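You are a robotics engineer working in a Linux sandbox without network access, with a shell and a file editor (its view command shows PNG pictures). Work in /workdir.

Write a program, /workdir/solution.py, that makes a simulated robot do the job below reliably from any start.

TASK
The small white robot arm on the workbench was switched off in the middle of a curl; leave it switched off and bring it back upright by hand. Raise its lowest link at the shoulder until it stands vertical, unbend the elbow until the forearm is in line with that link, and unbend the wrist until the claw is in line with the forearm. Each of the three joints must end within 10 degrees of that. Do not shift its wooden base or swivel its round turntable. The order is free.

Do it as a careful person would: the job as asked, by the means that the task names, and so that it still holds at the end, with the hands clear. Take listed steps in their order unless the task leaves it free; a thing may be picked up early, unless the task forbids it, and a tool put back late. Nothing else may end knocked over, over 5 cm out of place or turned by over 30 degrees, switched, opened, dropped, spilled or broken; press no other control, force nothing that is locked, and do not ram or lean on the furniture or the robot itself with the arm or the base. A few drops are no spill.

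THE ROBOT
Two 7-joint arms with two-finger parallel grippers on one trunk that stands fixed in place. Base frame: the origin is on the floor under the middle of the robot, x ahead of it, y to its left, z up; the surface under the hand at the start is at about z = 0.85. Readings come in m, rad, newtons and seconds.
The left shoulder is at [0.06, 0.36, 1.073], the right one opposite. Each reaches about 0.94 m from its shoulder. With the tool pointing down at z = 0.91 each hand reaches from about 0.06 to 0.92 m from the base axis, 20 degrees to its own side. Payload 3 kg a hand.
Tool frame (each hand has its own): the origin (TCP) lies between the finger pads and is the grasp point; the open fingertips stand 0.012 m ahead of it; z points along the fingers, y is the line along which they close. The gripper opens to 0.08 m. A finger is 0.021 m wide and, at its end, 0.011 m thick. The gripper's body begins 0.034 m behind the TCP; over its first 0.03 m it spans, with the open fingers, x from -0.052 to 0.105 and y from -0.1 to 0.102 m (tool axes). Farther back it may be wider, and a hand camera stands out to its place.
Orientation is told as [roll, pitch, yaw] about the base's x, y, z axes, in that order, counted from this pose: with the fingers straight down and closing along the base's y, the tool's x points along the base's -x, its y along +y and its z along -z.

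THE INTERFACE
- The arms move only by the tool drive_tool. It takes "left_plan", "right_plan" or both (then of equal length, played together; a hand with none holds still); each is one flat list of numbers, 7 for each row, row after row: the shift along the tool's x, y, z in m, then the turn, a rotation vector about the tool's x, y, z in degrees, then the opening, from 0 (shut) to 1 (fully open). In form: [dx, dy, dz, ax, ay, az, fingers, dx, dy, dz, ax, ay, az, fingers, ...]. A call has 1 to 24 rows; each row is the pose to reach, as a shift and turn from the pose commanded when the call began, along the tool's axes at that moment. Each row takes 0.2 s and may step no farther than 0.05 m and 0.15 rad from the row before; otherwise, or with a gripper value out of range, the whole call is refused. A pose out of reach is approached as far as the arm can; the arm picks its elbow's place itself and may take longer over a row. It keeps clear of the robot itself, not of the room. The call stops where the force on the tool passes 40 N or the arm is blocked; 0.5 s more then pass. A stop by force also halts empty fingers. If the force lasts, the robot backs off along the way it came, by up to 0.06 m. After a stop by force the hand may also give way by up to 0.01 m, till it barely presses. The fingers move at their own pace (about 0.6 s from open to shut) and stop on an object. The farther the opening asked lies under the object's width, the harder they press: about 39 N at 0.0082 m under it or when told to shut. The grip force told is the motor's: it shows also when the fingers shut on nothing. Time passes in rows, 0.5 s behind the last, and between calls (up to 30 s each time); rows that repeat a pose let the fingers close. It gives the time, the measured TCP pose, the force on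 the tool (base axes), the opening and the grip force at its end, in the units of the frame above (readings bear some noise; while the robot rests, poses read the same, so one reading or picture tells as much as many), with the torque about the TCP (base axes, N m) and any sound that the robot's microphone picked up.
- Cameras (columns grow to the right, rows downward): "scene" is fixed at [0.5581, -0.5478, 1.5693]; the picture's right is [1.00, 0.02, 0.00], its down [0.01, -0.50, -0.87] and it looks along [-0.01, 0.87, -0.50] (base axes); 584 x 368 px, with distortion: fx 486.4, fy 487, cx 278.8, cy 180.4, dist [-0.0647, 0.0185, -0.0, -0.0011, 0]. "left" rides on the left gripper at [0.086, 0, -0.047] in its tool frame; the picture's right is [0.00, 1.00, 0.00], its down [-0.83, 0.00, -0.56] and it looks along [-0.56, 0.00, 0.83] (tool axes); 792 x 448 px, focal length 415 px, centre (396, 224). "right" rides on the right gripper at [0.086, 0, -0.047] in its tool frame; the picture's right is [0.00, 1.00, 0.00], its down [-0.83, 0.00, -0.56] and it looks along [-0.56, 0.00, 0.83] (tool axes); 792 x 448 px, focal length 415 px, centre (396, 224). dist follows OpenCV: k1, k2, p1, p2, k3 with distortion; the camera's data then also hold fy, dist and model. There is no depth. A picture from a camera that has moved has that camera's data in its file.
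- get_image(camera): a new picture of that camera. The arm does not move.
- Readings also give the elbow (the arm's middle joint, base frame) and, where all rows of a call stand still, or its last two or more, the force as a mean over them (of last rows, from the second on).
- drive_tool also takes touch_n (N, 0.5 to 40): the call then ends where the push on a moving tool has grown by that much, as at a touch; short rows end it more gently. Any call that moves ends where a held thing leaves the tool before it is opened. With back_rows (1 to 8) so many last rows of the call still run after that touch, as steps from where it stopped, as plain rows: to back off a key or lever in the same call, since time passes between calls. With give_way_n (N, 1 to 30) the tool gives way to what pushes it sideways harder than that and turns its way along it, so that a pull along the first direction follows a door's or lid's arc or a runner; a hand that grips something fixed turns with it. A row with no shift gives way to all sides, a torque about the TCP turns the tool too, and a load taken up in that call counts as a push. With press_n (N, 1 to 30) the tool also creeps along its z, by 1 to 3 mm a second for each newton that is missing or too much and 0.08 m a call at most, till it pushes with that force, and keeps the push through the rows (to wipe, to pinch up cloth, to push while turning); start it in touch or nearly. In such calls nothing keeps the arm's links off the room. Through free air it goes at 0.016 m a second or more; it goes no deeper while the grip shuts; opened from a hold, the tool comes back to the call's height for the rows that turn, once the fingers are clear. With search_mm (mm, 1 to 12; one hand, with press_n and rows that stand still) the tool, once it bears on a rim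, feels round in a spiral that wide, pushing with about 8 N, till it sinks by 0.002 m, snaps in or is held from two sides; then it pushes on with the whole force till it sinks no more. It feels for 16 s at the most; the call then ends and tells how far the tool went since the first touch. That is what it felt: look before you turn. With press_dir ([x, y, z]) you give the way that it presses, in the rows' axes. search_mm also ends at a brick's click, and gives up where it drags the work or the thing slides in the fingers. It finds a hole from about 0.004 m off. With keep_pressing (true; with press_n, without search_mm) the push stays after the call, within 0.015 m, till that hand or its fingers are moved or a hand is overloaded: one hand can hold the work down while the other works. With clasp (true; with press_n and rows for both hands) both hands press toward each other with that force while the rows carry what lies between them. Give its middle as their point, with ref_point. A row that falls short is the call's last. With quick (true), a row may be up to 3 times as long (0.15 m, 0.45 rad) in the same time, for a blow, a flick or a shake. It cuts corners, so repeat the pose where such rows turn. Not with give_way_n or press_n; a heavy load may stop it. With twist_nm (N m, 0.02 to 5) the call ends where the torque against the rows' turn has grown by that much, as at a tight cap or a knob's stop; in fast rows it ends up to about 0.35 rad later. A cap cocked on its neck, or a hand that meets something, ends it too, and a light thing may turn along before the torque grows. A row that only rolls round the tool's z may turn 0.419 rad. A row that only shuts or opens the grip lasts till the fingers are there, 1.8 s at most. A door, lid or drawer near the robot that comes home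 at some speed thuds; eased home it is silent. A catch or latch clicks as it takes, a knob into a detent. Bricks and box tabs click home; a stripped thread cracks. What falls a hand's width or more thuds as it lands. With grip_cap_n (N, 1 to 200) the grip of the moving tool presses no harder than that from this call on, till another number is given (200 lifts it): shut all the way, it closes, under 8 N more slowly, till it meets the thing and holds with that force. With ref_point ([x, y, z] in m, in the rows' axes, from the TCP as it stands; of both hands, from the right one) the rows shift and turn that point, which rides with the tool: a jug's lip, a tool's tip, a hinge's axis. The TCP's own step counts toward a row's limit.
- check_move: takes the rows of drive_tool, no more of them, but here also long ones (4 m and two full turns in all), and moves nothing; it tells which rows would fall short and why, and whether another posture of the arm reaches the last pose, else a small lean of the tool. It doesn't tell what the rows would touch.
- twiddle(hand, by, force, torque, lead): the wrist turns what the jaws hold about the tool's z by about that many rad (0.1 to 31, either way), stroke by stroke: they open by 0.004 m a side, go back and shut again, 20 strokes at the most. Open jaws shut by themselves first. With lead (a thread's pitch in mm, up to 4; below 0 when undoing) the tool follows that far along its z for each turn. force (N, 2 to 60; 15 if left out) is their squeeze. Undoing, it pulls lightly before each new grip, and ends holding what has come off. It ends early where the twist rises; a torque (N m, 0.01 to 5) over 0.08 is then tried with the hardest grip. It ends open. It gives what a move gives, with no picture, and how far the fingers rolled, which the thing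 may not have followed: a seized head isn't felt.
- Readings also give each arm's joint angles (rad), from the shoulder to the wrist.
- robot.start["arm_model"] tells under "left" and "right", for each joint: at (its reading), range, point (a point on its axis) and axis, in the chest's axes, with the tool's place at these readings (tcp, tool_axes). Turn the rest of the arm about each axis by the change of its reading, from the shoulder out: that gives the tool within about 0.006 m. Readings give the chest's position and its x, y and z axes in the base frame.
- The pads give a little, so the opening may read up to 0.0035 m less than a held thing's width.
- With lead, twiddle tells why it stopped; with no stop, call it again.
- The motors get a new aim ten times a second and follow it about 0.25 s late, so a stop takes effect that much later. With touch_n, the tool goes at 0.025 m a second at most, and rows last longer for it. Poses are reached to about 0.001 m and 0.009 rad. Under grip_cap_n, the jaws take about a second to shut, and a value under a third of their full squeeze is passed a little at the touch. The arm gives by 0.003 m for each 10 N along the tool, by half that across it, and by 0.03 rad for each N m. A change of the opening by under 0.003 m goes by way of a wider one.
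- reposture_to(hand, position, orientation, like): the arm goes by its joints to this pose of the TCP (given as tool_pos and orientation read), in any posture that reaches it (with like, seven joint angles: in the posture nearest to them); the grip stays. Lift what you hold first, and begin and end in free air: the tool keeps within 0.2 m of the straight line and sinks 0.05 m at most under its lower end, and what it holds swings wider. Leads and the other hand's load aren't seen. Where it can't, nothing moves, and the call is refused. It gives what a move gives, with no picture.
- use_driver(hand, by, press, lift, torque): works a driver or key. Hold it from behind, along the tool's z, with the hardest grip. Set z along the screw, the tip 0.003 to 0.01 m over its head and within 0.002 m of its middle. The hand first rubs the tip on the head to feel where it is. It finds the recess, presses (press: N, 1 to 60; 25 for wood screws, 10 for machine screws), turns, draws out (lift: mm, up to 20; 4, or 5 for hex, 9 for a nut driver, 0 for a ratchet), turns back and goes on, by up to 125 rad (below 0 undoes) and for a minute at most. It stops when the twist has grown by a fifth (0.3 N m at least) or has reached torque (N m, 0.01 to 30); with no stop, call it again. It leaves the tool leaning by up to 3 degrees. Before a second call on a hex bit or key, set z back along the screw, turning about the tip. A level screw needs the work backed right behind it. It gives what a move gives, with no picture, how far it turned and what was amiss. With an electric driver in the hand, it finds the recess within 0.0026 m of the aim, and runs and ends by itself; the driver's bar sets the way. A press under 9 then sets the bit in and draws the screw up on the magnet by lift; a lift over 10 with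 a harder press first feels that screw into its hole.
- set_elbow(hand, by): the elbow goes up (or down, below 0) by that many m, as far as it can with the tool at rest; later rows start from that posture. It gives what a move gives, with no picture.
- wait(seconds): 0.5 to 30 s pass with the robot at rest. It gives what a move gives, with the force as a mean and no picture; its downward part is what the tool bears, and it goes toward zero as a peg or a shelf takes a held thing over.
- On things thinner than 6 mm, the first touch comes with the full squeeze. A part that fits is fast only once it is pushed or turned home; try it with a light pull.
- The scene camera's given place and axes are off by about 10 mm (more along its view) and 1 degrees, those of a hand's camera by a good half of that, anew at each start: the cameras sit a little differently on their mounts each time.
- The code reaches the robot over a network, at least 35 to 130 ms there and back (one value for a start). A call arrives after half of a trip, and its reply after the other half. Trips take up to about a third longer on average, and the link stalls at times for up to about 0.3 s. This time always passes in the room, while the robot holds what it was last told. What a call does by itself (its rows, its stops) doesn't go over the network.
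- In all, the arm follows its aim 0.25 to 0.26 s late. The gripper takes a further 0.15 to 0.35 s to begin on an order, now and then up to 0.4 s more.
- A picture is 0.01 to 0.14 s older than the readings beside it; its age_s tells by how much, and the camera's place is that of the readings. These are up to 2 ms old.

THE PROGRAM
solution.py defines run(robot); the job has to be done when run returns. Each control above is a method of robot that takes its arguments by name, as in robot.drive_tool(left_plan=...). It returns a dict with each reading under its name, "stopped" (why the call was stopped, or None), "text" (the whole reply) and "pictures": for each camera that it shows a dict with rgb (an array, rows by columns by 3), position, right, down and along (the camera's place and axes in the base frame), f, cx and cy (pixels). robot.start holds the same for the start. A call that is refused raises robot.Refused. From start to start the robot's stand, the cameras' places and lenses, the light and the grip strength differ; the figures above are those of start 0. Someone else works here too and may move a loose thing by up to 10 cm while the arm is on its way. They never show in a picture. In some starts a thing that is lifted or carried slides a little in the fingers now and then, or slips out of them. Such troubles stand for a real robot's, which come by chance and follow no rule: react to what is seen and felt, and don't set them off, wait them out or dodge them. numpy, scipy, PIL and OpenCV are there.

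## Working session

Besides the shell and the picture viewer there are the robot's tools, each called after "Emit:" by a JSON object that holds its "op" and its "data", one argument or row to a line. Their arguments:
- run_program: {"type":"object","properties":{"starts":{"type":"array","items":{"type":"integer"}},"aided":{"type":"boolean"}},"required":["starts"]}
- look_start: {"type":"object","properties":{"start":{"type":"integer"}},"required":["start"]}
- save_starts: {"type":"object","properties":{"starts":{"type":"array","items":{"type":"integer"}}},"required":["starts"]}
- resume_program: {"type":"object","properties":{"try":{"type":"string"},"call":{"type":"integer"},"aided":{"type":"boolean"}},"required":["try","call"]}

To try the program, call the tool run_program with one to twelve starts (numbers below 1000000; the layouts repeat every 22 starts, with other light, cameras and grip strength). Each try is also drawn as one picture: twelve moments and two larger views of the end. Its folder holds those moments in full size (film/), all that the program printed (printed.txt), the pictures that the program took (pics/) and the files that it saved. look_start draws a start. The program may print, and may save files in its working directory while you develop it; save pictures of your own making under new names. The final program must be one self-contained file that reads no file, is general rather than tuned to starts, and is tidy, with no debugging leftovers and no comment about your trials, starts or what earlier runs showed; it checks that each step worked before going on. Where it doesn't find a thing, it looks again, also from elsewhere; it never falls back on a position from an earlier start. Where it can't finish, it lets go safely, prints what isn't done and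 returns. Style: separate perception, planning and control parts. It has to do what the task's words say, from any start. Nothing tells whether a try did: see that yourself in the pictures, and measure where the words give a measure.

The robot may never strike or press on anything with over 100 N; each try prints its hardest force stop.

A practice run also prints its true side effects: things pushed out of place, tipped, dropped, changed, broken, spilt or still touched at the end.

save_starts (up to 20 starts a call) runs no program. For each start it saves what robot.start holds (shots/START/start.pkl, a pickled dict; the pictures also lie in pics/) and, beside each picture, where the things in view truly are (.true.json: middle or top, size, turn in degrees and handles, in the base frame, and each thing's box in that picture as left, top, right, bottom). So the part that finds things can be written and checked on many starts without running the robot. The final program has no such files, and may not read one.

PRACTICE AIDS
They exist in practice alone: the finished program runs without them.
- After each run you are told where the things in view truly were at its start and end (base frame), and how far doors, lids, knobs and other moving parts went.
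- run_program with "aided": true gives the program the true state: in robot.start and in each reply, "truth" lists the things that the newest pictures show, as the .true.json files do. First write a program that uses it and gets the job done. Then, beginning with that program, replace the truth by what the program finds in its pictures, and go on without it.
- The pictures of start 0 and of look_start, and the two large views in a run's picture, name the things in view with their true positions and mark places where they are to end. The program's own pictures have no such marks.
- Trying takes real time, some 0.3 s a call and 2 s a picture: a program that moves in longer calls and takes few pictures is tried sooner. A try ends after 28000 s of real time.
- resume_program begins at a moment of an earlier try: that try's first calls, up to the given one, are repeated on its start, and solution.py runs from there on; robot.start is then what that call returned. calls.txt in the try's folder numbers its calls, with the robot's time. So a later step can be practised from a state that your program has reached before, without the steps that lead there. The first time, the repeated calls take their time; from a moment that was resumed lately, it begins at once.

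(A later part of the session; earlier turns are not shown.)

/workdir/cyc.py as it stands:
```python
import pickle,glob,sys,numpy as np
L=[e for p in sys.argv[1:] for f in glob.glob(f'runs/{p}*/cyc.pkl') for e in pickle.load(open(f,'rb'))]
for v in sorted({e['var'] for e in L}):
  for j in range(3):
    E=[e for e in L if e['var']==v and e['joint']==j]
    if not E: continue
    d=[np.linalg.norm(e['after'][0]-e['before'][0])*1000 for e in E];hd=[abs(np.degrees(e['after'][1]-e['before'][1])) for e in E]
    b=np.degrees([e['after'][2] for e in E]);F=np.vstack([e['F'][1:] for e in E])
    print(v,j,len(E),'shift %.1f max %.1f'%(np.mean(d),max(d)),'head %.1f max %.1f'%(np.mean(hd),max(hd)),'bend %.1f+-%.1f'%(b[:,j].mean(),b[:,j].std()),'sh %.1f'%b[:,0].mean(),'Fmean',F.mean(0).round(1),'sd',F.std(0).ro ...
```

Emit:
{"op": "run_program", "data": {
  "starts": [11876,7308,12549,9495,5121,1003],
  "aided": true
}}

```text
start 11876: the program ran to its end; ended at 692 s after 403 calls; force stops 0; side effects: none; picture: runs/014_start11876/film.png
truly, at the start (base frame, m): upper arm link middle [0.67, -0.022, 1.0], turned to 35.0 degrees (shut -90.0, open 90.0); forearm link middle [0.67, 0.061, 1.039], turned to 60.0 degrees (shut -75.0, open 105.0); wrist link middle [0.671, 0.128, 1.013], turned to 50.0 degrees (shut -90.0, open 90.0); long nylon spacer middle [0.864, 0.137, 1.197], turned -90.0 degrees; short linear bearing middle [0.873, 0.478, 1.168], turned -91.0 degrees; hex bolt middle [0.888, 0.125, 1.186], turned 88.0 degrees; small parts bin middle [0.924, 0.255, 1.183], turned -90.0 degrees; claw finger middle [0.659, 0.146, 0.987], slid to 0.0 (shut 0.0, open 0.017); large parts bin middle [0.907, 0.125, 1.211], turned -90.0 degrees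; hex bolt middle [0.912, 0.126, 1.187], turned -95.0 degrees; large parts bin middle [0.907, 0.493, 1.168], turned -90.0 degrees; ball bearing middle [0.915, 0.515, 1.179], turned -13.0 degrees; hex bolt middle [0.934, 0.124, 1.187], turned 93.0 degrees; ball bearing middle [0.914, 0.514, 1.167], turned -24.0 degrees; hex nut middle [0.904, 0.389, 1.064], turned 12.0 degrees; long linear bearing middle [0.947, 0.472, 1.181], turned -89.0 degrees
truly, at the end (base frame, m): upper arm link middle [0.671, -0.061, 1.012], turned to -1.4 degrees (shut -90.0, open 90.0); forearm link middle [0.671, -0.063, 1.117], turned to 1.4 degrees (shut -75.0, open 105.0); wrist link middle [0.671, -0.062, 1.196], turned to 0.9 degrees (shut -90.0, open 90.0); claw finger middle [0.66, -0.061, 1.227], slid to 0.0 (shut 0.0, open 0.017); arm turntable middle [0.671, -0.06, 0.923], turned to -1.8 degrees (shut -135.0, open 135.0); turn dial middle [0.574, -0.125, 0.893], turned to 0.0 degrees (shut -70.0, open 70.0); home key middle [0.58, -0.06, 0.884], slid to -0.0 (shut 0.0, open 0.002); grip key middle [0.58, -0.087, 0.884], slid to -0.0 (shut 0.0, open 0.002); curl key middle [0.58, -0.033, 0.884], slid to -0.0 (shut 0.0, open 0.002); arm power switch middle [0.579, 0.013, 0.89], slid to -0.0 (shut 0.0, open 0.014); long nylon spacer middle [0.864, 0.137, 1.197], turned -90.0 degrees; white robot arm middle [0.643, -0.06, 0.881], turned -90.0 degrees; hex bolt middle [0.888, 0.125, 1.186], turned 88.0 degrees; hex bolt middle [0.912, 0.126, 1.187], turned -95.0 degrees; large parts bin middle [0.907, 0.125, 1.211], turned -90.0 degrees; hex bolt middle [0.934, 0.124, 1.187], turned 93.0 degrees
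truly, parts that move: upper arm link turns from -90 (shut) to 90 (open) degrees: 35 at the start, -4.3 to 35.5 on the way, -1.4 at the end; forearm link turns from -75 (shut) to 105 (open) degrees: 60 at the start, -0.3 to 61.8 on the way, 1.4 at the end; wrist link turns from -90 (shut) to 90 (open) degrees: 50 at the start, -0.5 to 53.8 on the way, 0.9 at the end; claw finger slides from 0 (shut) to 17 (open) mm: 0 at the start, 0 to 0 on the way, 0 at the end; arm power switch slides from 0 (shut) to 14 (open) mm: 0 at the start, 0 to 0 on the way, -0 at the end; curl key slides from 0 (shut) to 2 (open) mm: -0 at the start, -0 to -0 on the way, -0 at the end; home key slides from 0 (shut) to 2 (open) mm: -0 at the start, -0 to -0 on the way, -0 at the end; grip key slides from 0 (shut) to 2 (open) mm: -0 at the start, -0 to -0 on the way, -0 at the end

start 7308: the program ran to its end; ended at 677 s after 403 calls; force stops 0; side effects: none; picture: runs/014_start7308/film.png
truly, at the start (base frame, m): upper arm link middle [0.67, -0.071, 1.0], turned to 35.0 degrees (shut -90.0, open 90.0); forearm link middle [0.67, 0.011, 1.039], turned to 60.0 degrees (shut -75.0, open 105.0); wrist link middle [0.671, 0.078, 1.013], turned to 50.0 degrees (shut -90.0, open 90.0); claw finger middle [0.659, 0.096, 0.987], slid to 0.0 (shut 0.0, open 0.017); long nylon spacer middle [0.864, 0.087, 1.197], turned -90.0 degrees; turn dial middle [0.573, -0.175, 0.893], turned to 0.0 degrees (shut -70.0, open 70.0)
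truly, at the end (base frame, m): upper arm link middle [0.67, -0.109, 1.012], turned to 0.8 degrees (shut -90.0, open 90.0); forearm link middle [0.67, -0.108, 1.117], turned to 0.0 degrees (shut -75.0, open 105.0); wrist link middle [0.671, -0.106, 1.196], turned to -0.2 degrees (shut -90.0, open 90.0); claw finger middle [0.659, -0.106, 1.227], slid to 0.0 (shut 0.0, open 0.017); arm turntable middle [0.67, -0.11, 0.923], turned to -1.6 degrees (shut -135.0, open 135.0); home key middle [0.579, -0.11, 0.884], slid to -0.0 (shut 0.0, open 0.002); turn dial middle [0.573, -0.175, 0.893], turned to 0.0 degrees (shut -70.0, open 70.0); curl key middle [0.579, -0.083, 0.884], slid to -0.0 (shut 0.0, open 0.002); arm power switch middle [0.578, -0.037, 0.89], slid to 0.0 (shut 0.0, open 0.014); grip key middle [0.579, -0.137, 0.884], slid to -0.0 (shut 0.0, open 0.002); long nylon spacer middle [0.864, 0.087, 1.197], turned -90.0 degrees; white robot arm middle [0.642, -0.11, 0.881], turned -90.0 degrees; large parts bin middle [0.907, 0.075, 1.211], turned -90.0 degrees; screwdriver chuck middle [0.874, -0.119, 0.864], turned to -0.0 degrees (shut 0.0, open 360.0); steel parts dish middle [0.73, -0.37, 0.871], turned -90.0 degrees
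truly, parts that move: upper arm link turns from -90 (shut) to 90 (open) degrees: 35 at the start, -1.6 to 36.4 on the way, 0.8 at the end; forearm link turns from -75 (shut) to 105 (open) degrees: 60 at the start, -0.4 to 61.3 on the way, 0 at the end; wrist link turns from -90 (shut) to 90 (open) degrees: 50 at the start, -1.1 to 52.7 on the way, -0.2 at the end; claw finger slides from 0 (shut) to 17 (open) mm: 0 at the start, 0 to 0 on the way, 0 at the end; turn dial turns from -70 (shut) to 70 (open) degrees: 0 at the start, 0 to 0 on the way, 0 at the end; arm power switch slides from 0 (shut) to 14 (open) mm: 0 at the start, 0 to 0 on the way, 0 at the end; curl key slides from 0 (shut) to 2 (open) mm: -0 at the start, -0 to -0 on the way, -0 at the end; home key slides from 0 (shut) to 2 (open) mm: -0 at the start, -0 to -0 on the way, -0 at the end

start 12549: the program ran to its end; ended at 676 s after 401 calls; force stops 0; side effects: none; picture: runs/014_start12549/film.png
truly, at the start (base frame, m): upper arm link middle [0.67, 0.029, 1.0], turned to 35.0 degrees (shut -90.0, open 90.0); forearm link middle [0.67, 0.111, 1.039], turned to 60.0 degrees (shut -75.0, open 105.0); wrist link middle [0.671, 0.178, 1.013], turned to 50.0 degrees (shut -90.0, open 90.0); long nylon spacer middle [0.864, 0.187, 1.197], turned -90.0 degrees; hex bolt middle [0.888, 0.175, 1.186], turned 88.0 degrees; claw finger middle [0.659, 0.196, 0.987], slid to 0.0 (shut 0.0, open 0.017); large parts bin middle [0.907, 0.175, 1.211], turned -90.0 degrees; small parts bin middle [0.924, 0.306, 1.183], turned -90.0 degrees; hex bolt middle [0.912, 0.176, 1.187], turned -95.0 degrees; hex bolt middle [0.934, 0.175, 1.187], turned 93.0 degrees; hex bolt middle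 [0.955, 0.175, 1.187], turned -90.0 degrees; hex nut middle [0.904, 0.439, 1.064], turned 12.0 degrees; hex nut middle [0.92, 0.44, 1.073], turned 63.0 degrees; large parts bin middle [0.907, 0.543, 1.168], turned -90.0 degrees; hex nut middle [0.923, 0.427, 1.065], turned -5.0 degrees; small parts bin middle [0.927, 0.433, 1.087], turned -90.0 degrees
truly, at the end (base frame, m): upper arm link middle [0.67, -0.008, 1.012], turned to 0.7 degrees (shut -90.0, open 90.0); forearm link middle [0.669, -0.007, 1.117], turned to -0.1 degrees (shut -75.0, open 105.0); wrist link middle [0.67, -0.006, 1.196], turned to -0.3 degrees (shut -90.0, open 90.0); claw finger middle [0.658, -0.007, 1.227], slid to 0.0 (shut 0.0, open 0.017); arm turntable middle [0.67, -0.009, 0.923], turned to 2.6 degrees (shut -135.0, open 135.0); turn dial middle [0.573, -0.074, 0.893], turned to 0.0 degrees (shut -70.0, open 70.0); home key middle [0.579, -0.009, 0.884], slid to -0.0 (shut 0.0, open 0.002); curl key middle [0.579, 0.018, 0.884], slid to -0.0 (shut 0.0, open 0.002); grip key middle [0.579, -0.036, 0.884], slid to -0.0 (shut 0.0, open 0.002); arm power switch middle [0.577, 0.064, 0.89], slid to 0.0 (shut 0.0, open 0.014); long nylon spacer middle [0.864, 0.187, 1.197], turned -90.0 degrees; white robot arm middle [0.642, -0.009, 0.881], turned -90.0 degrees; hex bolt middle [0.888, 0.175, 1.186], turned 88.0 degrees; hex bolt middle [0.912, 0.176, 1.187], turned -95.0 degrees; large parts bin middle [0.907, 0.175, 1.211], turned -90.0 degrees; hex bolt middle [0.934, 0.175, 1.187], turned 93.0 degrees
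truly, parts that move: upper arm link turns from -90 (shut) to 90 (open) degrees: 35 at the start, -1 to 36 on the way, 0.7 at the end; forearm link turns from -75 (shut) to 105 (open) degrees: 60 at the start, -0.3 to 60.7 on the way, -0.1 at the end; wrist link turns from -90 (shut) to 90 (open) degrees: 50 at the start, -0.6 to 53 on the way, -0.3 at the end; claw finger slides from 0 (shut) to 17 (open) mm: 0 at the start, 0 to 0 on the way, 0 at the end; turn dial turns from -70 (shut) to 70 (open) degrees: 0 at the start, 0 to 0 on the way, 0 at the end; arm power switch slides from 0 (shut) to 14 (open) mm: 0 at the start, 0 to 0 on the way, 0 at the end; home key slides from 0 (shut) to 2 (open) mm: -0 at the start, -0 to -0 on the way, -0 at the end; curl key slides from 0 (shut) to 2 (open) mm: -0 at the start, -0 to -0 on the way, -0 at the end

start 9495: the program ran to its end; ended at 697 s after 403 calls; force stops 0; side effects: none; picture: runs/014_start9495/film.png
truly, at the start (base frame, m): upper arm link middle [0.67, -0.071, 1.0], turned to 35.0 degrees (shut -90.0, open 90.0); forearm link middle [0.67, 0.011, 1.039], turned to 60.0 degrees (shut -75.0, open 105.0); wrist link middle [0.671, 0.078, 1.013], turned to 50.0 degrees (shut -90.0, open 90.0); long nylon spacer middle [0.864, 0.087, 1.197], turned -90.0 degrees; claw finger middle [0.659, 0.096, 0.987], slid to 0.0 (shut 0.0, open 0.017); hex bolt middle [0.888, 0.075, 1.186], turned 88.0 degrees; small parts bin middle [0.924, 0.206, 1.183], turned -90.0 degrees; large parts bin middle [0.907, 0.075, 1.211], turned -90.0 degrees; hex bolt middle [0.912, 0.076, 1.187], turned -95.0 degrees; hex bolt middle [0.934, 0.075, 1.187], turned 93.0 degrees; hex bolt middle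 [0.955, 0.075, 1.187], turned -90.0 degrees; hex nut middle [0.904, 0.339, 1.064], turned 12.0 degrees; large parts bin middle [0.907, 0.443, 1.168], turned -90.0 degrees; hex nut middle [0.92, 0.34, 1.073], turned 63.0 degrees; hex nut middle [0.923, 0.327, 1.065], turned -5.0 degrees; small parts bin middle [0.927, 0.333, 1.087], turned -90.0 degrees
truly, at the end (base frame, m): upper arm link middle [0.67, -0.109, 1.012], turned to 0.0 degrees (shut -90.0, open 90.0); forearm link middle [0.67, -0.108, 1.117], turned to 0.6 degrees (shut -75.0, open 105.0); wrist link middle [0.67, -0.107, 1.196], turned to 0.0 degrees (shut -90.0, open 90.0); claw finger middle [0.659, -0.107, 1.227], slid to 0.0 (shut 0.0, open 0.017); arm turntable middle [0.67, -0.109, 0.923], turned to -0.2 degrees (shut -135.0, open 135.0); turn dial middle [0.573, -0.174, 0.893], turned to 0.0 degrees (shut -70.0, open 70.0); home key middle [0.579, -0.109, 0.884], slid to -0.0 (shut 0.0, open 0.002); curl key middle [0.579, -0.082, 0.884], slid to -0.0 (shut 0.0, open 0.002); grip key middle [0.579, -0.136, 0.884], slid to -0.0 (shut 0.0, open 0.002); arm power switch middle [0.577, -0.036, 0.89], slid to 0.0 (shut 0.0, open 0.014); long nylon spacer middle [0.864, 0.087, 1.197], turned -90.0 degrees; white robot arm middle [0.642, -0.109, 0.881], turned -90.0 degrees; hex bolt middle [0.888, 0.075, 1.186], turned 88.0 degrees; hex bolt middle [0.912, 0.076, 1.187], turned -95.0 degrees; large parts bin middle [0.907, 0.075, 1.211], turned -90.0 degrees; hex bolt middle [0.934, 0.075, 1.187], turned 93.0 degrees
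truly, parts that move: upper arm link turns from -90 (shut) to 90 (open) degrees: 35 at the start, -1.1 to 35.6 on the way, 0 at the end; forearm link turns from -75 (shut) to 105 (open) degrees: 60 at the start, 0.1 to 61.7 on the way, 0.6 at the end; wrist link turns from -90 (shut) to 90 (open) degrees: 50 at the start, -0.5 to 52.8 on the way, 0 at the end; claw finger slides from 0 (shut) to 17 (open) mm: 0 at the start, 0 to 0 on the way, 0 at the end; arm power switch slides from 0 (shut) to 14 (open) mm: 0 at the start, 0 to 0 on the way, 0 at the end; curl key slides from 0 (shut) to 2 (open) mm: -0 at the start, -0 to -0 on the way, -0 at the end; home key slides from 0 (shut) to 2 (open) mm: -0 at the start, -0 to -0 on the way, -0 at the end; grip key slides from 0 (shut) to 2 (open) mm: -0 at the start, -0 to -0 on the way, -0 at the end

start 5121: the program ran to its end; ended at 645 s after 403 calls; force stops 0; side effects: none; picture: runs/014_start5121/film.png
truly, at the start (base frame, m): upper arm link middle [0.67, -0.021, 1.0], turned to 35.0 degrees (shut -90.0, open 90.0); forearm link middle [0.67, 0.061, 1.039], turned to 60.0 degrees (shut -75.0, open 105.0); wrist link middle [0.671, 0.128, 1.013], turned to 50.0 degrees (shut -90.0, open 90.0); turn dial middle [0.573, -0.125, 0.893], turned to 0.0 degrees (shut -70.0, open 70.0); arm turntable middle [0.67, -0.06, 0.923], turned to 0.0 degrees (shut -135.0, open 135.0); grip key middle [0.579, -0.087, 0.884], slid to -0.0 (shut 0.0, open 0.002); claw finger middle [0.659, 0.146, 0.987], slid to 0.0 (shut 0.0, open 0.017); home key middle [0.579, -0.06, 0.884], slid to -0.0 (shut 0.0, open 0.002)
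truly, at the end (base frame, m): upper arm link middle [0.67, -0.057, 1.012], turned to 1.2 degrees (shut -90.0, open 90.0); forearm link middle [0.67, -0.054, 1.117], turned to 0.6 degrees (shut -75.0, open 105.0); wrist link middle [0.671, -0.052, 1.196], turned to -0.2 degrees (shut -90.0, open 90.0); claw finger middle [0.659, -0.051, 1.227], slid to 0.0 (shut 0.0, open 0.017); arm turntable middle [0.67, -0.058, 0.923], turned to -0.2 degrees (shut -135.0, open 135.0); home key middle [0.579, -0.058, 0.884], slid to -0.0 (shut 0.0, open 0.002); turn dial middle [0.573, -0.123, 0.893], turned to 0.0 degrees (shut -70.0, open 70.0); curl key middle [0.579, -0.031, 0.884], slid to -0.0 (shut 0.0, open 0.002); arm power switch middle [0.578, 0.015, 0.89], slid to 0.0 (shut 0.0, open 0.014); grip key middle [0.579, -0.085, 0.884], slid to -0.0 (shut 0.0, open 0.002); white robot arm middle [0.643, -0.058, 0.881], turned -90.0 degrees; large parts bin middle [0.907, 0.125, 1.211], turned -90.0 degrees; screwdriver chuck middle [0.874, -0.069, 0.864], turned to -0.0 degrees (shut 0.0, open 360.0); steel parts dish middle [0.73, -0.32, 0.871], turned -90.0 degrees; small parts bin middle [0.924, 0.256, 1.183], turned -90.0 degrees
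truly, parts that move: upper arm link turns from -90 (shut) to 90 (open) degrees: 35 at the start, -2 to 35.6 on the way, 1.2 at the end; forearm link turns from -75 (shut) to 105 (open) degrees: 60 at the start, -0.6 to 61.3 on the way, 0.6 at the end; wrist link turns from -90 (shut) to 90 (open) degrees: 50 at the start, -0.5 to 52.5 on the way, -0.2 at the end; turn dial turns from -70 (shut) to 70 (open) degrees: 0 at the start, 0 to 0 on the way, 0 at the end; arm turntable turns from -135 (shut) to 135 (open) degrees: 0 at the start, -0.3 to 0.7 on the way, -0.2 at the end; grip key slides from 0 (shut) to 2 (open) mm: -0 at the start, -0 to -0 on the way, -0 at the end; claw finger slides from 0 (shut) to 17 (open) mm: 0 at the start, 0 to 0 on the way, 0 at the end; home key slides from 0 (shut) to 2 (open) mm: -0 at the start, -0 to -0 on the way, -0 at the end

start 1003: the program ran to its end; ended at 679 s after 403 calls; force stops 0; side effects: none; picture: runs/014_start1003/film.png
truly, at the start (base frame, m): upper arm link middle [0.67, -0.072, 1.0], turned to 35.0 degrees (shut -90.0, open 90.0); forearm link middle [0.67, 0.011, 1.039], turned to 60.0 degrees (shut -75.0, open 105.0); wrist link middle [0.671, 0.078, 1.013], turned to 50.0 degrees (shut -90.0, open 90.0); long nylon spacer middle [0.864, 0.087, 1.197], turned -90.0 degrees; claw finger middle [0.659, 0.096, 0.987], slid to 0.0 (shut 0.0, open 0.017); large parts bin middle [0.907, 0.075, 1.211], turned -90.0 degrees; small parts bin middle [0.924, 0.205, 1.183], turned -90.0 degrees; hex nut middle [0.904, 0.339, 1.064], turned 12.0 degrees; hex nut middle [0.92, 0.34, 1.073], turned 63.0 degrees; hex nut middle [0.923, 0.327, 1.065], turned -5.0 degrees; small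 parts bin middle [0.927, 0.333, 1.087], turned -90.0 degrees; large parts bin middle [0.907, 0.443, 1.168], turned -90.0 degrees; hex nut middle [0.937, 0.326, 1.074], turned 46.0 degrees; hex nut middle [0.927, 0.348, 1.065], turned -22.0 degrees; hex nut middle [0.949, 0.332, 1.082], turned 80.0 degrees; long linear bearing middle [0.947, 0.422, 1.181], turned -89.0 degrees
truly, at the end (base frame, m): upper arm link middle [0.67, -0.111, 1.012], turned to -1.1 degrees (shut -90.0, open 90.0); forearm link middle [0.67, -0.113, 1.117], turned to -0.4 degrees (shut -75.0, open 105.0); wrist link middle [0.67, -0.116, 1.196], turned to -0.2 degrees (shut -90.0, open 90.0); claw finger middle [0.659, -0.117, 1.227], slid to 0.0 (shut 0.0, open 0.017); arm turntable middle [0.67, -0.11, 0.923], turned to -0.0 degrees (shut -135.0, open 135.0); turn dial middle [0.573, -0.175, 0.893], turned to 0.0 degrees (shut -70.0, open 70.0); home key middle [0.579, -0.11, 0.884], slid to -0.0 (shut 0.0, open 0.002); grip key middle [0.579, -0.137, 0.884], slid to -0.0 (shut 0.0, open 0.002); curl key middle [0.579, -0.083, 0.884], slid to -0.0 (shut 0.0, open 0.002); arm power switch middle [0.578, -0.037, 0.89], slid to 0.0 (shut 0.0, open 0.014); white robot arm middle [0.642, -0.11, 0.881], turned -90.0 degrees; long nylon spacer middle [0.864, 0.087, 1.197], turned -90.0 degrees; large parts bin middle [0.907, 0.075, 1.211], turned -90.0 degrees; screwdriver chuck middle [0.874, -0.119, 0.864], turned to -0.0 degrees (shut 0.0, open 360.0); steel parts dish middle [0.73, -0.37, 0.871], turned -90.0 degrees; robot arm plug middle [0.987, -0.28, 1.01], turned -90.0 degrees
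truly, parts that move: upper arm link turns from -90 (shut) to 90 (open) degrees: 35 at the start, -1.6 to 35.3 on the way, -1.1 at the end; forearm link turns from -75 (shut) to 105 (open) degrees: 60 at the start, -0.9 to 60.4 on the way, -0.4 at the end; wrist link turns from -90 (shut) to 90 (open) degrees: 50 at the start, -0.7 to 52.9 on the way, -0.2 at the end; claw finger slides from 0 (shut) to 17 (open) mm: 0 at the start, 0 to 0 on the way, 0 at the end; arm power switch slides from 0 (shut) to 14 (open) mm: 0 at the start, 0 to 0 on the way, 0 at the end; curl key slides from 0 (shut) to 2 (open) mm: -0 at the start, -0 to -0 on the way, -0 at the end; home key slides from 0 (shut) to 2 (open) mm: -0 at the start, -0 to -0 on the way, -0 at the end; grip key slides from 0 (shut) to 2 (open) mm: -0 at the start, -0 to -0 on the way, -0 at the end
```

```bash
cd /workdir && cp final_v1.py solution.py; python cyc.py 014
```

```text
0 0 6 shift 0.2 max 1.0 head 0.0 max 0.0 bend -0.4+-0.5 sh -0.4 Fmean [0.4 1.1 0.5] sd [1.6 1.1 1.8] Fz -3.7..3.4 Fh 4.4
0 1 6 shift 0.0 max 0.0 head 0.1 max 0.6 bend 0.4+-0.5 sh -1.0 Fmean [-0.1 -0.6  0.2] sd [1.3 0.8 1.9] Fz -5.0..3.9 Fh 3.5
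0 2 6 shift 0.0 max 0.0 head 0.0 max 0.0 bend -0.2+-0.6 sh -0.8 Fmean [ 0.1  0.  -0.1] sd [1.1 0.6 2.1] Fz -6.0..3.3 Fh 2.9
1 0 6 shift 0.0 max 0.0 head 0.2 max 0.6 bend 0.8+-0.2 sh 0.8 Fmean [0.2 0.8 2.5] sd [1.5 1.2 1.8] Fz -2.0..5.9 Fh 4.4
1 1 6 shift 0.0 max 0.0 head 0.3 max 0.6 bend 0.5+-0.5 sh 0.3 Fmean [-0.3 -0.8  2.8] sd [1.3 0.9 1.3] Fz -1.7..5.7 Fh 3.5
1 2 6 shift 0.0 max 0.0 head 0.0 max 0.0 bend -0.0+-0.5 sh 0.4 Fmean [-0.  -0.   2.6] sd [1.3 0.6 1.7] Fz -2.3..5.4 Fh 2.8
2 0 6 shift 0.2 max 1.0 head 0.5 max 0.6 bend 0.6+-0.5 sh 0.6 Fmean [0.3 0.9 2.6] sd [1.8 1.3 1.6] Fz -1.5..4.9 Fh 4.7
2 1 6 shift 0.0 max 0.0 head 0.1 max 0.6 bend 0.5+-0.4 sh 0.2 Fmean [-0.3 -0.6  2.5] sd [1.6 1.  1.4] Fz -0.8..5.9 Fh 3.5
2 2 6 shift 0.0 max 0.0 head 0.0 max 0.0 bend -0.2+-0.3 sh 0.4 Fmean [0.1 0.1 3.1] sd [1.3 0.6 1.8] Fz -1.9..5.8 Fh 3.2
3 0 6 shift 0.0 max 0.0 head 0.2 max 0.6 bend 0.7+-0.3 sh 0.7 Fmean [0.1 0.5 1.4] sd [1.8 1.3 2.3] Fz -3.2..5.0 Fh 5.1
3 1 6 shift 0.2 max 1.0 head 0.1 max 0.6 bend 0.0+-0.4 sh 0.5 Fmean [-0.2 -0.5 -0.3] sd [1.1 0.8 2.5] Fz -5.3..4.0 Fh 3.3
3 2 6 shift 0.0 max 0.0 head 0.0 max 0.0 bend -0.0+-0.4 sh 0.5 Fmean [ 0.2  0.1 -0.1] sd [1.  0.6 2.7] Fz -6.3..3.9 Fh 2.6
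4 0 6 shift 0.2 max 1.0 head 0.3 max 0.6 bend 0.6+-0.3 sh 0.6 Fmean [-1.1  1.1  2.4] sd [1.3 1.1 2.4] Fz -2.2..5.8 Fh 4.1
4 1 6 shift 0.0 max 0.0 head 0.2 max 0.6 bend 0.1+-0.5 sh 0.6 Fmean [-0.5 -0.5  2.2] sd [1.8 0.7 1.8] Fz -3.3..6.6 Fh 3.7
4 2 6 shift 0.0 max 0.0 head 0.0 max 0.0 bend -0.5+-0.3 sh 0.7 Fmean [ 0.3 -0.1  1. ] sd [1.5 0.5 2.2] Fz -3.0..5.6 Fh 3.1
5 0 6 shift 0.2 max 1.0 head 0.1 max 0.6 bend 0.4+-0.3 sh 0.4 Fmean [-0.2  1.1  3. ] sd [1.5 1.6 2.5] Fz -5.9..7.9 Fh 4.5
5 1 6 shift 0.2 max 1.0 head 0.3 max 0.6 bend 0.2+-0.2 sh 0.3 Fmean [-0.5 -0.7  3.2] sd [1.3 0.7 1.6] Fz -0.3..5.6 Fh 3.6
5 2 6 shift 0.0 max 0.0 head 0.0 max 0.0 bend -0.2+-0.2 sh 0.3 Fmean [-0.3  0.1  2.8] sd [0.9 0.7 2.1] Fz -0.6..7.5 Fh 3.2
```

```bash
cd /workdir && ls && cat src/0_head.py src/3_planning.py src/4_control.py
```

```text
H003.pkl
ba.py
ctl.py
cyc.py
dev_tail.py
devlib.py
e1.py
e2.py
e3.py
e4.py
e5.py
e6.py
e7.py
final_v1.py
kin.py
log_tail.py
mont.py
p1.py
p2.py
p3.py
pics
r3.py
rect.py
rect2.py
runs
scen.py
scen2.py
shots
showlog.py
solution.py
src
start0
t1.py
t2.py
tab.py
tune.py
v
"""Straighten the switched-off little robot arm by hand.

One hand looks at the little arm from the side and fits a solid model to its
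pictures.  It then pinches each link in turn and leads it round its joint,
steering by the wrist force so that the light base is not pushed along.
"""
from dataclasses import dataclass
from itertools import product
import warnings

import cv2
import numpy as np
from scipy.optimize import least_squares
from scipy.spatial import ConvexHull
from scipy.spatial.transform import Rotation

MM = 1e-3
DEG = np.pi / 180
UP = np.array([0.0, 0.0, 1.0])
BENCH_Z = 0.85


class Trouble(Exception):
    """A step did not work."""


def turn(axes, *angles):
    """Rotation matrix for turns about the named axes, each carried by the one before."""
    return Rotation.from_euler(axes.upper(), angles if len(angles) > 1 else angles[0]).as_matrix()


def unit(vectors):
    return vectors / np.maximum(np.linalg.norm(vectors, axis=-1, keepdims=True), 1e-12)


# ---------------------------------------------------------------------------
# Planning
# ---------------------------------------------------------------------------

ALLOWED_BEND = 10 * DEG
# The bend that is left alone, by the number of tries that the joint has had.
GOOD_BENDS = np.radians([4, 4, 6, 8, 8, np.inf])

DOWN_AXES = np.diag([-1.0, 1.0, -1.0])
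# The tool in a link's axes: pointing along the joint axis, its camera toward the link's end.
SIDE_AXES = np.array([[0.0, 0.0, 1.0], [0.0, -1.0, 0.0], [1.0, 0.0, 0.0]])
# Joint angles at which either arm points ahead with room to roll its hand.
SIDE_POSTURE = [1.1, -0.3, 0.0, 2.3, -1.7, 0.9, -0.9]
OUTWARD = {"left": 1, "right": -1}

# Places for a hand with its fingers down, as (ahead, outward, up).
READY_SPOT = (0.42, 0.10, 1.33)
PARKING_SPOT = (0.38, 0.42, 1.30)
SEARCH_SPOTS = ((0.42, 0.15, 1.30), (0.30, 0.20, 1.35), (0.45, 0.35, 1.30))

# In the tool's axes: the camera, and the corners of the gripper's body that hang lowest.
CAMERA_PLACE = np.array([0.086, 0.0, -0.047])
CAMERA_LOOK = np.array([-0.563, 0.0, 0.827])
HAND_CORNERS = np.array([(x, side * y, -0.04) for x, y in ((-0.03, 0.102), (-0.052, 0.05)) for side in (-1, 1)])
CONTROLS_TOP = 50 * MM
CLEARANCE = 10 * MM

# The hand stops this far short of its grip to look, and feels its way from the first stop on.
STAND_OFFS = (0.12, 0.05)


@dataclass
class Pose:
    position: np.ndarray
    axes: np.ndarray

    def shifted(self, shift):
        """This pose moved along its own axes."""
        return Pose(self.position + self.axes @ shift, self.axes)

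    def backed(self, distance):
        return self.shifted((0, 0, -distance))

    def way_to(self, other):
        """Shift and rotation vector to another pose, in this pose's axes."""
        return ((other.position - self.position) @ self.axes,
                Rotation.from_matrix(self.axes.T @ other.axes).as_rotvec())

    def path_to(self, other, step, swing=0.13):
        shift, twist = self.way_to(other)
        count = int(np.ceil(max(np.linalg.norm(shift) / step, np.linalg.norm(twist) / swing, 1)))
        return [Pose(self.position + share * self.axes @ shift,
                     self.axes @ Rotation.from_rotvec(share * twist).as_matrix())
                for share in np.arange(1, count + 1) / count]


def side_axes(heading, lean, pitch=0.0):
    return turn("zyx", heading, pitch, -lean) @ SIDE_AXES


LOOKOUT = Pose(np.array([0.42, 0.0, 1.30]), side_axes(0, 0, 22 * DEG))


def hanging(side, x, outward, z):
    """A pose with the fingers down, on that hand's own side."""
    return Pose(np.array([x, OUTWARD[side] * outward, z]), DOWN_AXES)


def opposite(side):
    return "right" if side == "left" else "left"


def working_side(base):
    """The hand that reaches across to the grips, as its wrist then has the most room."""
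    grips = base.foot + turn("z", base.yaw) @ (0, 0.035, 0)
    return "right" if grips[1] - grips[0] * np.tan(base.yaw) > 0 else "left"


def view_pose(figure, target, distance, lean, swing, pitch):
    """The pose whose camera looks at the target; angles in degrees."""
    axes = side_axes(figure.heading + swing * DEG, lean * DEG, pitch * DEG)
    return Pose(target - axes @ (CAMERA_PLACE + distance * CAMERA_LOOK), axes)


def middle(figure):
    joints = figure.joints()
    return (joints.min(axis=0) + joints.max(axis=0)) / 2


def panel_views(base):
    """Poses that show the control panel along with the arm, the nearest first."""
    target = base.foot + turn("z", base.yaw) @ (-0.03, 0.04, 0.115)
    return [view_pose(base, target, 0.38, 0, 0, 10), view_pose(base, target, 0.45, 0, 0, 22), LOOKOUT]


def survey_views(figure, side, attempt):
    """Poses that differ enough to tell the camera's mount from the arm's place."""
    target = (3 * middle(figure) + figure.joints()[0]) / 4 + 0.012 * UP
    farther, pitch = 0.03 * attempt, 6 * attempt
    return [view_pose(figure, target, 0.32 + farther, -35, 0, pitch),
            view_pose(figure, target, 0.30 + farther, 10, 25 * OUTWARD[side], pitch - 5),
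            view_pose(figure, target, 0.32 + farther, 50, 0, pitch)]


def check_views(figure):
    return [view_pose(figure, middle(figure), 0.32, 50, 0, 0),
            view_pose(figure, middle(figure), 0.34, 0, 0, -5)]


def next_joint(figure, tries):
    """The lowest joint that needs another try, or None."""
    bent = np.flatnonzero(np.abs(figure.bends) > GOOD_BENDS[tries])
    return int(bent[0]) if len(bent) else None


@dataclass
class Pinch:
    """How a link is held: shallowly, by its near side, so as not to catch the wire on its back."""
    radius: float   # from the joint, along the link
    depth: float    # from the arm's middle plane, along the joint axis
    width: float    # of the link there
    lead: float     # the hand rolls this far ahead, as the pads give under the joint's friction
    overrun: float  # and it goes this far past straight, as the link has play between them


PINCHES = (Pinch(0.078, -0.018, 0.0285, 1.5 * DEG, 0.5 * DEG),
           Pinch(0.045, -0.015, 0.0205, 0.5 * DEG, 1.5 * DEG),
           Pinch(0.027, -0.006, 0.0217, 0.3 * DEG, 0.0))


class Arc:
    """The hand's way round one joint, from the link's present lean to straight."""

    def __init__(self, figure, joint):
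        self.joint, self.pinch, self.heading = joint, PINCHES[joint], figure.heading
        self.centre = figure.joints()[joint] + turn("z", self.heading) @ (self.pinch.depth, 0, 0)
        sense = np.sign(figure.bends[joint])
        self.start = figure.bends[:joint + 1].sum()
        self.goal = figure.bends[:joint].sum() - sense * self.pinch.overrun
        self.lead = sense * self.pinch.lead
        self.floor = figure.foot[2] + CONTROLS_TOP + CLEARANCE

    def pose(self, lean, lead=0.0):
        along = side_axes(self.heading, lean)[:, 0]
        return Pose(self.centre + self.pinch.radius * along, side_axes(self.heading, lean - lead))

    def stand_off(self, pose):
        """How far a pose stands back from the arc, along the joint axis."""
        return (self.centre - pose.position) @ turn("z", self.heading)[:, 0]

    def stages(self, step=5 * DEG):
        """The leans on the way, as a half-way and an end value for each stage."""
        count = int(np.ceil(abs(self.goal - self.start) / step))
        return np.linspace(self.start, self.goal, 2 * count + 1)[1:].reshape(count, 2)

    def waypoints(self):
        poses = [self.pose(lean) for lean in np.linspace(self.start, self.goal, 4)]
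        return [poses[0].backed(STAND_OFFS[0]), *poses, poses[-1].backed(STAND_OFFS[0])]

    def clears_controls(self):
        return all(pose.shifted(corner).position[2] > self.floor
                   for pose in self.waypoints() for corner in HAND_CORNERS)


# ---------------------------------------------------------------------------
# Control
# ---------------------------------------------------------------------------

MAX_ROWS = 24
FULL_GAP = 0.08
PINCH_OPENING = 0.75
PINCH_FORCE = 22
WIDTH_TOLERANCE = 3.5 * MM
TOUCH_FORCE = 2.0
MAX_ARC_FORCE = 8.0
# Per stage of an arc the hand yields this much to a push: m/N along its axes, and rad/(N m).
YIELD_SHIFT = np.array([0.07, 0.0, 0.12]) * MM
YIELD_ROLL = 0.03


class Hand:
    """One gripper: the pose it was sent to, and what it last reported."""

    def __init__(self, robot, side):
        self.robot, self.side = robot, side
        self.rest_posture = list(robot.start[side + "_joint angles"])
        self.read(robot.start)
        self.aim, self.opening = self.pose, 1.0

    def read(self, reply):
        axes = Rotation.from_euler("xyz", reply[self.side + "_orientation"]).as_matrix() @ DOWN_AXES
        self.pose = Pose(np.array(reply[self.side + "_tool_pos"], float), axes)
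        self.force = np.array(reply[self.side + "_force"], float)
        self.gap = reply[self.side + "_gripper_width"]
        self.stopped = reply.get("stopped")

    def is_at(self, pose):
        shift, twist = self.pose.way_to(pose)
        return np.linalg.norm(shift) < 10 * MM and np.linalg.norm(twist) < 3 * DEG

    def plan(self, poses):
        rows = [(*shift, *np.degrees(twist), self.opening) for shift, twist in map(self.aim.way_to, poses)]
        return {self.side + "_plan": [float(number) for row in rows for number in row]}

    def reaches(self, poses):
        return "fall short" not in self.robot.check_move(**self.plan(poses))["text"]

    def drive(self, poses, **options):
        """Follow the poses; tells whether the hand got to the last one."""
        for first in range(0, len(poses), MAX_ROWS):
            rows = poses[first:first + MAX_ROWS]
            reply = self.robot.drive_tool(**self.plan(rows), **options)
            self.read(reply)
            if self.stopped or not self.is_at(rows[-1]):
                self.aim = self.pose
                return False
            self.aim = rows[-1]
        return True

    def move(self, pose, step=0.04, **options):
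        return self.drive(self.aim.path_to(pose, step) + [pose] * 2, **options)

    def feel_to(self, pose):
        return self.move(pose, 0.01, touch_n=TOUCH_FORCE)

    def set_fingers(self, opening, **options):
        self.opening = opening
        self.drive([self.aim] * 5, **options)

    def reposture(self, pose, posture):
        with warnings.catch_warnings():
            warnings.simplefilter("ignore")
            orientation = Rotation.from_matrix(pose.axes @ DOWN_AXES).as_euler("xyz")
        self.read(self.robot.reposture_to(hand=self.side, position=pose.position.tolist(),
                                          orientation=orientation.tolist(), like=posture))
        self.aim = self.pose
        if not self.is_at(pose):
            raise Trouble(f"the {self.side} arm did not take up its posture")

    def look(self):
        return View(self.robot.get_image(camera=self.side)["pictures"][self.side], self.gap)

    def look_from(self, pose):
        """A picture from the pose, or from as near to it as the arm gets."""
        self.move(pose)
        if self.stopped:
            raise Trouble(f"the {self.side} hand was stopped on its way to look ({self.stopped})")
        return self.look()


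class Job:
    """The steps of the job, and what is known of the little arm between them."""

    def __init__(self, robot):
        self.robot = robot
        self.hands = {side: Hand(robot, side) for side in OUTWARD}
        self.hand = None
        self.mount = NOMINAL_MOUNT
        self.figure = self.as_found = None
        self.measured = False   # whether the figure has been seen since it was last touched
        self.at_link = False

    def locate(self):
        """Find the base in the start pictures, or else from other places."""
        for side in ("right", "left"):
            self.figure = find_base(View(self.robot.start["pictures"][side], FULL_GAP), NOMINAL_MOUNT)
            if self.figure:
                return
        for spot, side in product(SEARCH_SPOTS, OUTWARD):
            self.figure = find_base(self.hands[side].look_from(hanging(side, *spot)), NOMINAL_MOUNT)
            if self.figure:
                return
        raise Trouble("the little arm was not found")

    def take_up(self, side):
        """Park the other hand and bring this one to the lookout, pointing ahead."""
        hand, other = self.hands[side], self.hands[opposite(side)]
        if other is self.hand:
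            other.move(LOOKOUT)
            other.reposture(hanging(other.side, *READY_SPOT), other.rest_posture)
        self.hand, self.mount = None, NOMINAL_MOUNT
        if not (other.move(hanging(other.side, *PARKING_SPOT)) and hand.move(hanging(side, *READY_SPOT))):
            raise Trouble("the hands did not get to their places")
        hand.reposture(LOOKOUT, SIDE_POSTURE)
        self.hand = hand

    def sight_panel(self):
        for pose in panel_views(self.figure):
            view = self.hand.look_from(pose)
            base = find_base(view, self.mount)
            if base:
                return view, base
        raise Trouble("the little arm's control panel is out of sight")

    def survey(self):
        """Measure the little arm and the camera's mount from scratch."""
        self.measured = False
        for attempt in range(3):
            panel_view, base = self.sight_panel()
            rough = Figure(base.foot, base.yaw, 0.0, find_bends([panel_view], base, self.mount).bends)
            views = [panel_view] + [self.hand.look_from(pose)
                                    for pose in survey_views(rough, self.hand.side, attempt)]
            base, mount = fit(views, base, self.mount, BASE_SPREAD, MOUNT_SPREAD, bodies=[BASE], align=True)
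            figure, mount, self.measured = measure(views, base, mount, MOUNT_SPREAD)
            if self.measured:
                self.figure, self.mount = figure, mount
                return
        raise Trouble("the little arm's joints could not be made out")

    def check(self, expected):
        """Measure the bends again, from scratch if the base is not where it was."""
        views = [self.hand.look_from(pose) for pose in check_views(expected)]
        figure, _, self.measured = measure(views, expected, self.mount)
        if self.measured:
            self.figure = figure
        else:
            self.survey()

    def approach(self, arc):
        """Bring the open fingers round the link, looking on the way that it is still there."""
        hand, grip = self.hand, arc.pose(arc.start)
        hand.opening = PINCH_OPENING
        for stand_off, go in zip(STAND_OFFS, (hand.move, hand.feel_to)):
            if not go(grip.backed(stand_off)):
                raise Trouble("the way to the link is blocked")
            if not still_there(hand.look(), self.figure, self.mount, arc.joint):
                raise Trouble("the link is not where it was")
        if not hand.feel_to(grip):
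            raise Trouble("the fingers touched something on the way in")

    def pinch(self, arc):
        """Take the hand's own position error out of the arc, then close on the link."""
        hand = self.hand
        arc.centre = arc.centre + hand.aim.position - hand.pose.position
        if not hand.feel_to(arc.pose(arc.start)):
            raise Trouble("the open fingers touched something")
        hand.set_fingers(0.0, grip_cap_n=PINCH_FORCE)
        self.check_hold(arc)

    def check_hold(self, arc):
        if abs(self.hand.gap - arc.pinch.width) > WIDTH_TOLERANCE:
            raise Trouble(f"the fingers stand {self.hand.gap / MM:.0f} mm apart, which is not the link's width")
        if np.linalg.norm(self.hand.force) > MAX_ARC_FORCE:
            raise Trouble(f"the link resists with {np.linalg.norm(self.hand.force):.0f} N")

    def lead_round(self, arc):
        """Turn the held link in short stages, yielding to every push that would drag the base."""
        hand, shift, lead = self.hand, np.zeros(3), arc.lead
        for half_way, end in arc.stages():
            push = hand.force @ hand.aim.axes
            shift += YIELD_SHIFT * push
            lead -= YIELD_ROLL * push[1] * arc.pinch.radius
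            if not hand.drive([arc.pose(lean, lead).shifted(shift) for lean in (half_way, end, end, end)]):
                raise Trouble("the hand could not follow the joint's arc")
            self.check_hold(arc)

    def let_go(self, arc):
        """Open the fingers and draw them straight back off the link."""
        hand = self.hand
        hand.set_fingers(PINCH_OPENING)
        if hand.gap < PINCH_OPENING * FULL_GAP - 10 * MM:
            raise Trouble("the fingers did not open")
        hand.move(hand.aim.backed(max(STAND_OFFS[0] - arc.stand_off(hand.aim), 0)), 0.02)
        if arc.stand_off(hand.pose) < STAND_OFFS[-1]:
            raise Trouble("the hand did not come away from the link")
        hand.opening, self.at_link = 1.0, False

    def straighten(self, arc):
        self.measured, self.at_link = False, True
        try:
            self.approach(arc)
            self.pinch(arc)
            self.lead_round(arc)
        except Trouble as trouble:
            print(f"At the {JOINT_NAMES[arc.joint]}, {trouble}; looking again.")
        finally:
            self.let_go(arc)

    def work(self):
        self.locate()
        self.take_up(working_side(self.figure))
        self.survey()
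        self.as_found = self.figure
        tries = np.zeros(3, int)
        while (joint := next_joint(self.figure, tries)) is not None:
            tries[joint] += 1
            arc = Arc(self.figure, joint)
            if not arc.clears_controls():
                raise Trouble(f"at the {JOINT_NAMES[joint]} the hand would come too near the controls")
            if self.hand.reaches(arc.waypoints()):
                self.straighten(arc)
                self.check(self.figure.straightened(joint))
            else:
                self.take_up(opposite(self.hand.side))
                self.survey()

    def withdraw(self):
        if self.hand and not self.at_link and not self.hand.move(LOOKOUT):
            raise Trouble("the hand did not get back to its lookout")

    def report(self):
        if not self.measured:
            print("Not done: shoulder, elbow and wrist could not be confirmed straight.")
            return
        for name, bend in zip(JOINT_NAMES, self.figure.bends):
            verdict = "Done" if abs(bend) < ALLOWED_BEND else "Not done"
            print(f"{verdict}: the {name} is {bend / DEG:+.1f} degrees from straight.")
        shift = np.linalg.norm((self.figure.foot - self.as_found.foot)[:2])
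        print(f"The base is {shift / MM:.1f} mm from where it was found, and the turntable has turned by "
              f"{(self.figure.heading - self.as_found.heading) / DEG:+.1f} degrees.")


def run(robot):
    job = Job(robot)
    for step in (job.work, job.withdraw):
        try:
            step()
        except (Trouble, robot.Refused) as trouble:
            print(f"Stopped: {trouble}.")
    job.report()
```

```bash
cd /workdir && cat e7.py; cat cyc.py; wc -l src/*.py; cmp solution.py final_v1.py && echo same
```

```text
import os,pickle
_read=Hand.read
def _r(self,reply):
    _read(self,reply);self.T={t['name']:t for t in reply.get('truth') or []}
Hand.read=_r
VAR=[None,(5,3.),(10,3.),(10,0.),(20,3.),(10,5.)]
def lead_new(self,arc,step,bear,F):
    hand=self.hand;sense=np.sign(arc.start-arc.goal)
    lead=sense*np.radians([2.5,1.7,0.3])[arc.joint];goal=arc.goal+sense*arc.pinch.overrun
    n=int(np.ceil(abs(goal-arc.start)/(step*DEG)));k=2 if step<=10 else 4
    shift=0.07*MM*(hand.force-bear*UP)
    for leans in np.linspace(arc.start,goal,k*n+1)[1:].reshape(n,k):
        shift=shift+0.07*MM*(hand.force-bear*UP)
        P=[arc.pose(l,lead) for l in [*leans,leans[-1],leans[-1]]]
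        hand.drive([Pose(p.position+shift,p.axes) for p in P]);self.check_hold(arc)
def run(robot):
    rng=np.random.default_rng();seed=int(os.getcwd().split('start')[-1])
    T={t['name']:t for t in robot.start['truth']}
    f=Figure(np.array(T['upper arm link']['pivot'])-[0,0,.095],0.,0.,np.radians([35,60,50.]))
    j=Job(robot);j.take_up(working_side(f));h=j.hand;h.look();h.drive([h.aim]);F=[];L=[]
    j.check_hold=lambda arc:F.append(h.force)
    names=('upper arm link','forearm link','wrist link')
    def state():
        T=h.T
        ax=np.array(T['upper arm link']['axis']);ax=ax*np.sign(ax[0])
        return np.array(T['upper arm link']['pivot']),np.arctan2(ax[1],ax[0]),np.radians([T[n]['now'] for n in names]),T.get('arm turntable',{'now':np.nan})['now']
    def one(joint,var,goal=None):
        p,hd,b,sw=state();F.clear()
        a=Arc(Figure(p-[0,0,.095]+rng.normal(0,.0003,3),hd,0.,b+rng.normal(0,.2*DEG,3)),joint)
        if goal is not None: a.goal=b[:joint].sum()+goal*DEG;a.lead=-a.pinch.lead
        g=a.pose(a.start);h.opening=PINCH_OPENING;h.move(g.backed(.06));h.move(g,0.015)
        a.centre=a.centre+h.aim.position-h.pose.position;h.move(a.pose(a.start));h.set_fingers(0.,grip_cap_n=PINCH_FORCE);F.append(h.force)
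        if VAR[var]: lead_new(j,a,*VAR[var],F)
        else: j.lead_round(a)
        h.set_fingers(PINCH_OPENING);h.move(h.aim.backed(.06),.02)
        if goal is None: L.append(dict(joint=joint,var=var,before=(p,hd,b,sw),after=state(),F=np.array(F)));pickle.dump(L,open('cyc.pkl','wb'))
    h.move(Arc(f,0).pose(35*DEG).backed(.12))
    for c in range(len(VAR)):
        for joint in range(3): one(joint,(c+seed)%len(VAR))
        if c<len(VAR)-1:
            for joint in (2,1,0): one(joint,2,(35,60,50)[joint])
import pickle,glob,sys,numpy as np
L=[e for p in sys.argv[1:] for f in glob.glob(f'runs/{p}*/cyc.pkl') for e in pickle.load(open(f,'rb'))]
for v in sorted({e['var'] for e in L}):
  for j in range(3):
    E=[e for e in L if e['var']==v and e['joint']==j]
    if not E: continue
    d=[np.linalg.norm(e['after'][0]-e['before'][0])*1000 for e in E];hd=[abs(np.degrees(e['after'][1]-e['before'][1])) for e in E]
    b=np.degrees([e['after'][2] for e in E]);F=np.vstack([e['F'][1:] for e in E])
    print(v,j,len(E),'shift %.1f max %.1f'%(np.mean(d),max(d)),'head %.1f max %.1f'%(np.mean(hd),max(hd)),'bend %.1f+-%.1f'%(b[:,j].mean(),b[:,j].std()),'sh %.1f'%b[:,0].mean(),'Fmean',F.mean(0).round(1),'sd',F.std(0).round(1),'Fz %.1f..%.1f'%(F[:,2].min(),F[:,2].max()),'Fh %.1f'%np.hypot(F[:,0],F[:,1]).max())
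   35 src/0_head.py
  154 src/1_model.py
  279 src/2_perception.py
  164 src/3_planning.py
  256 src/4_control.py
  888 total
same
```

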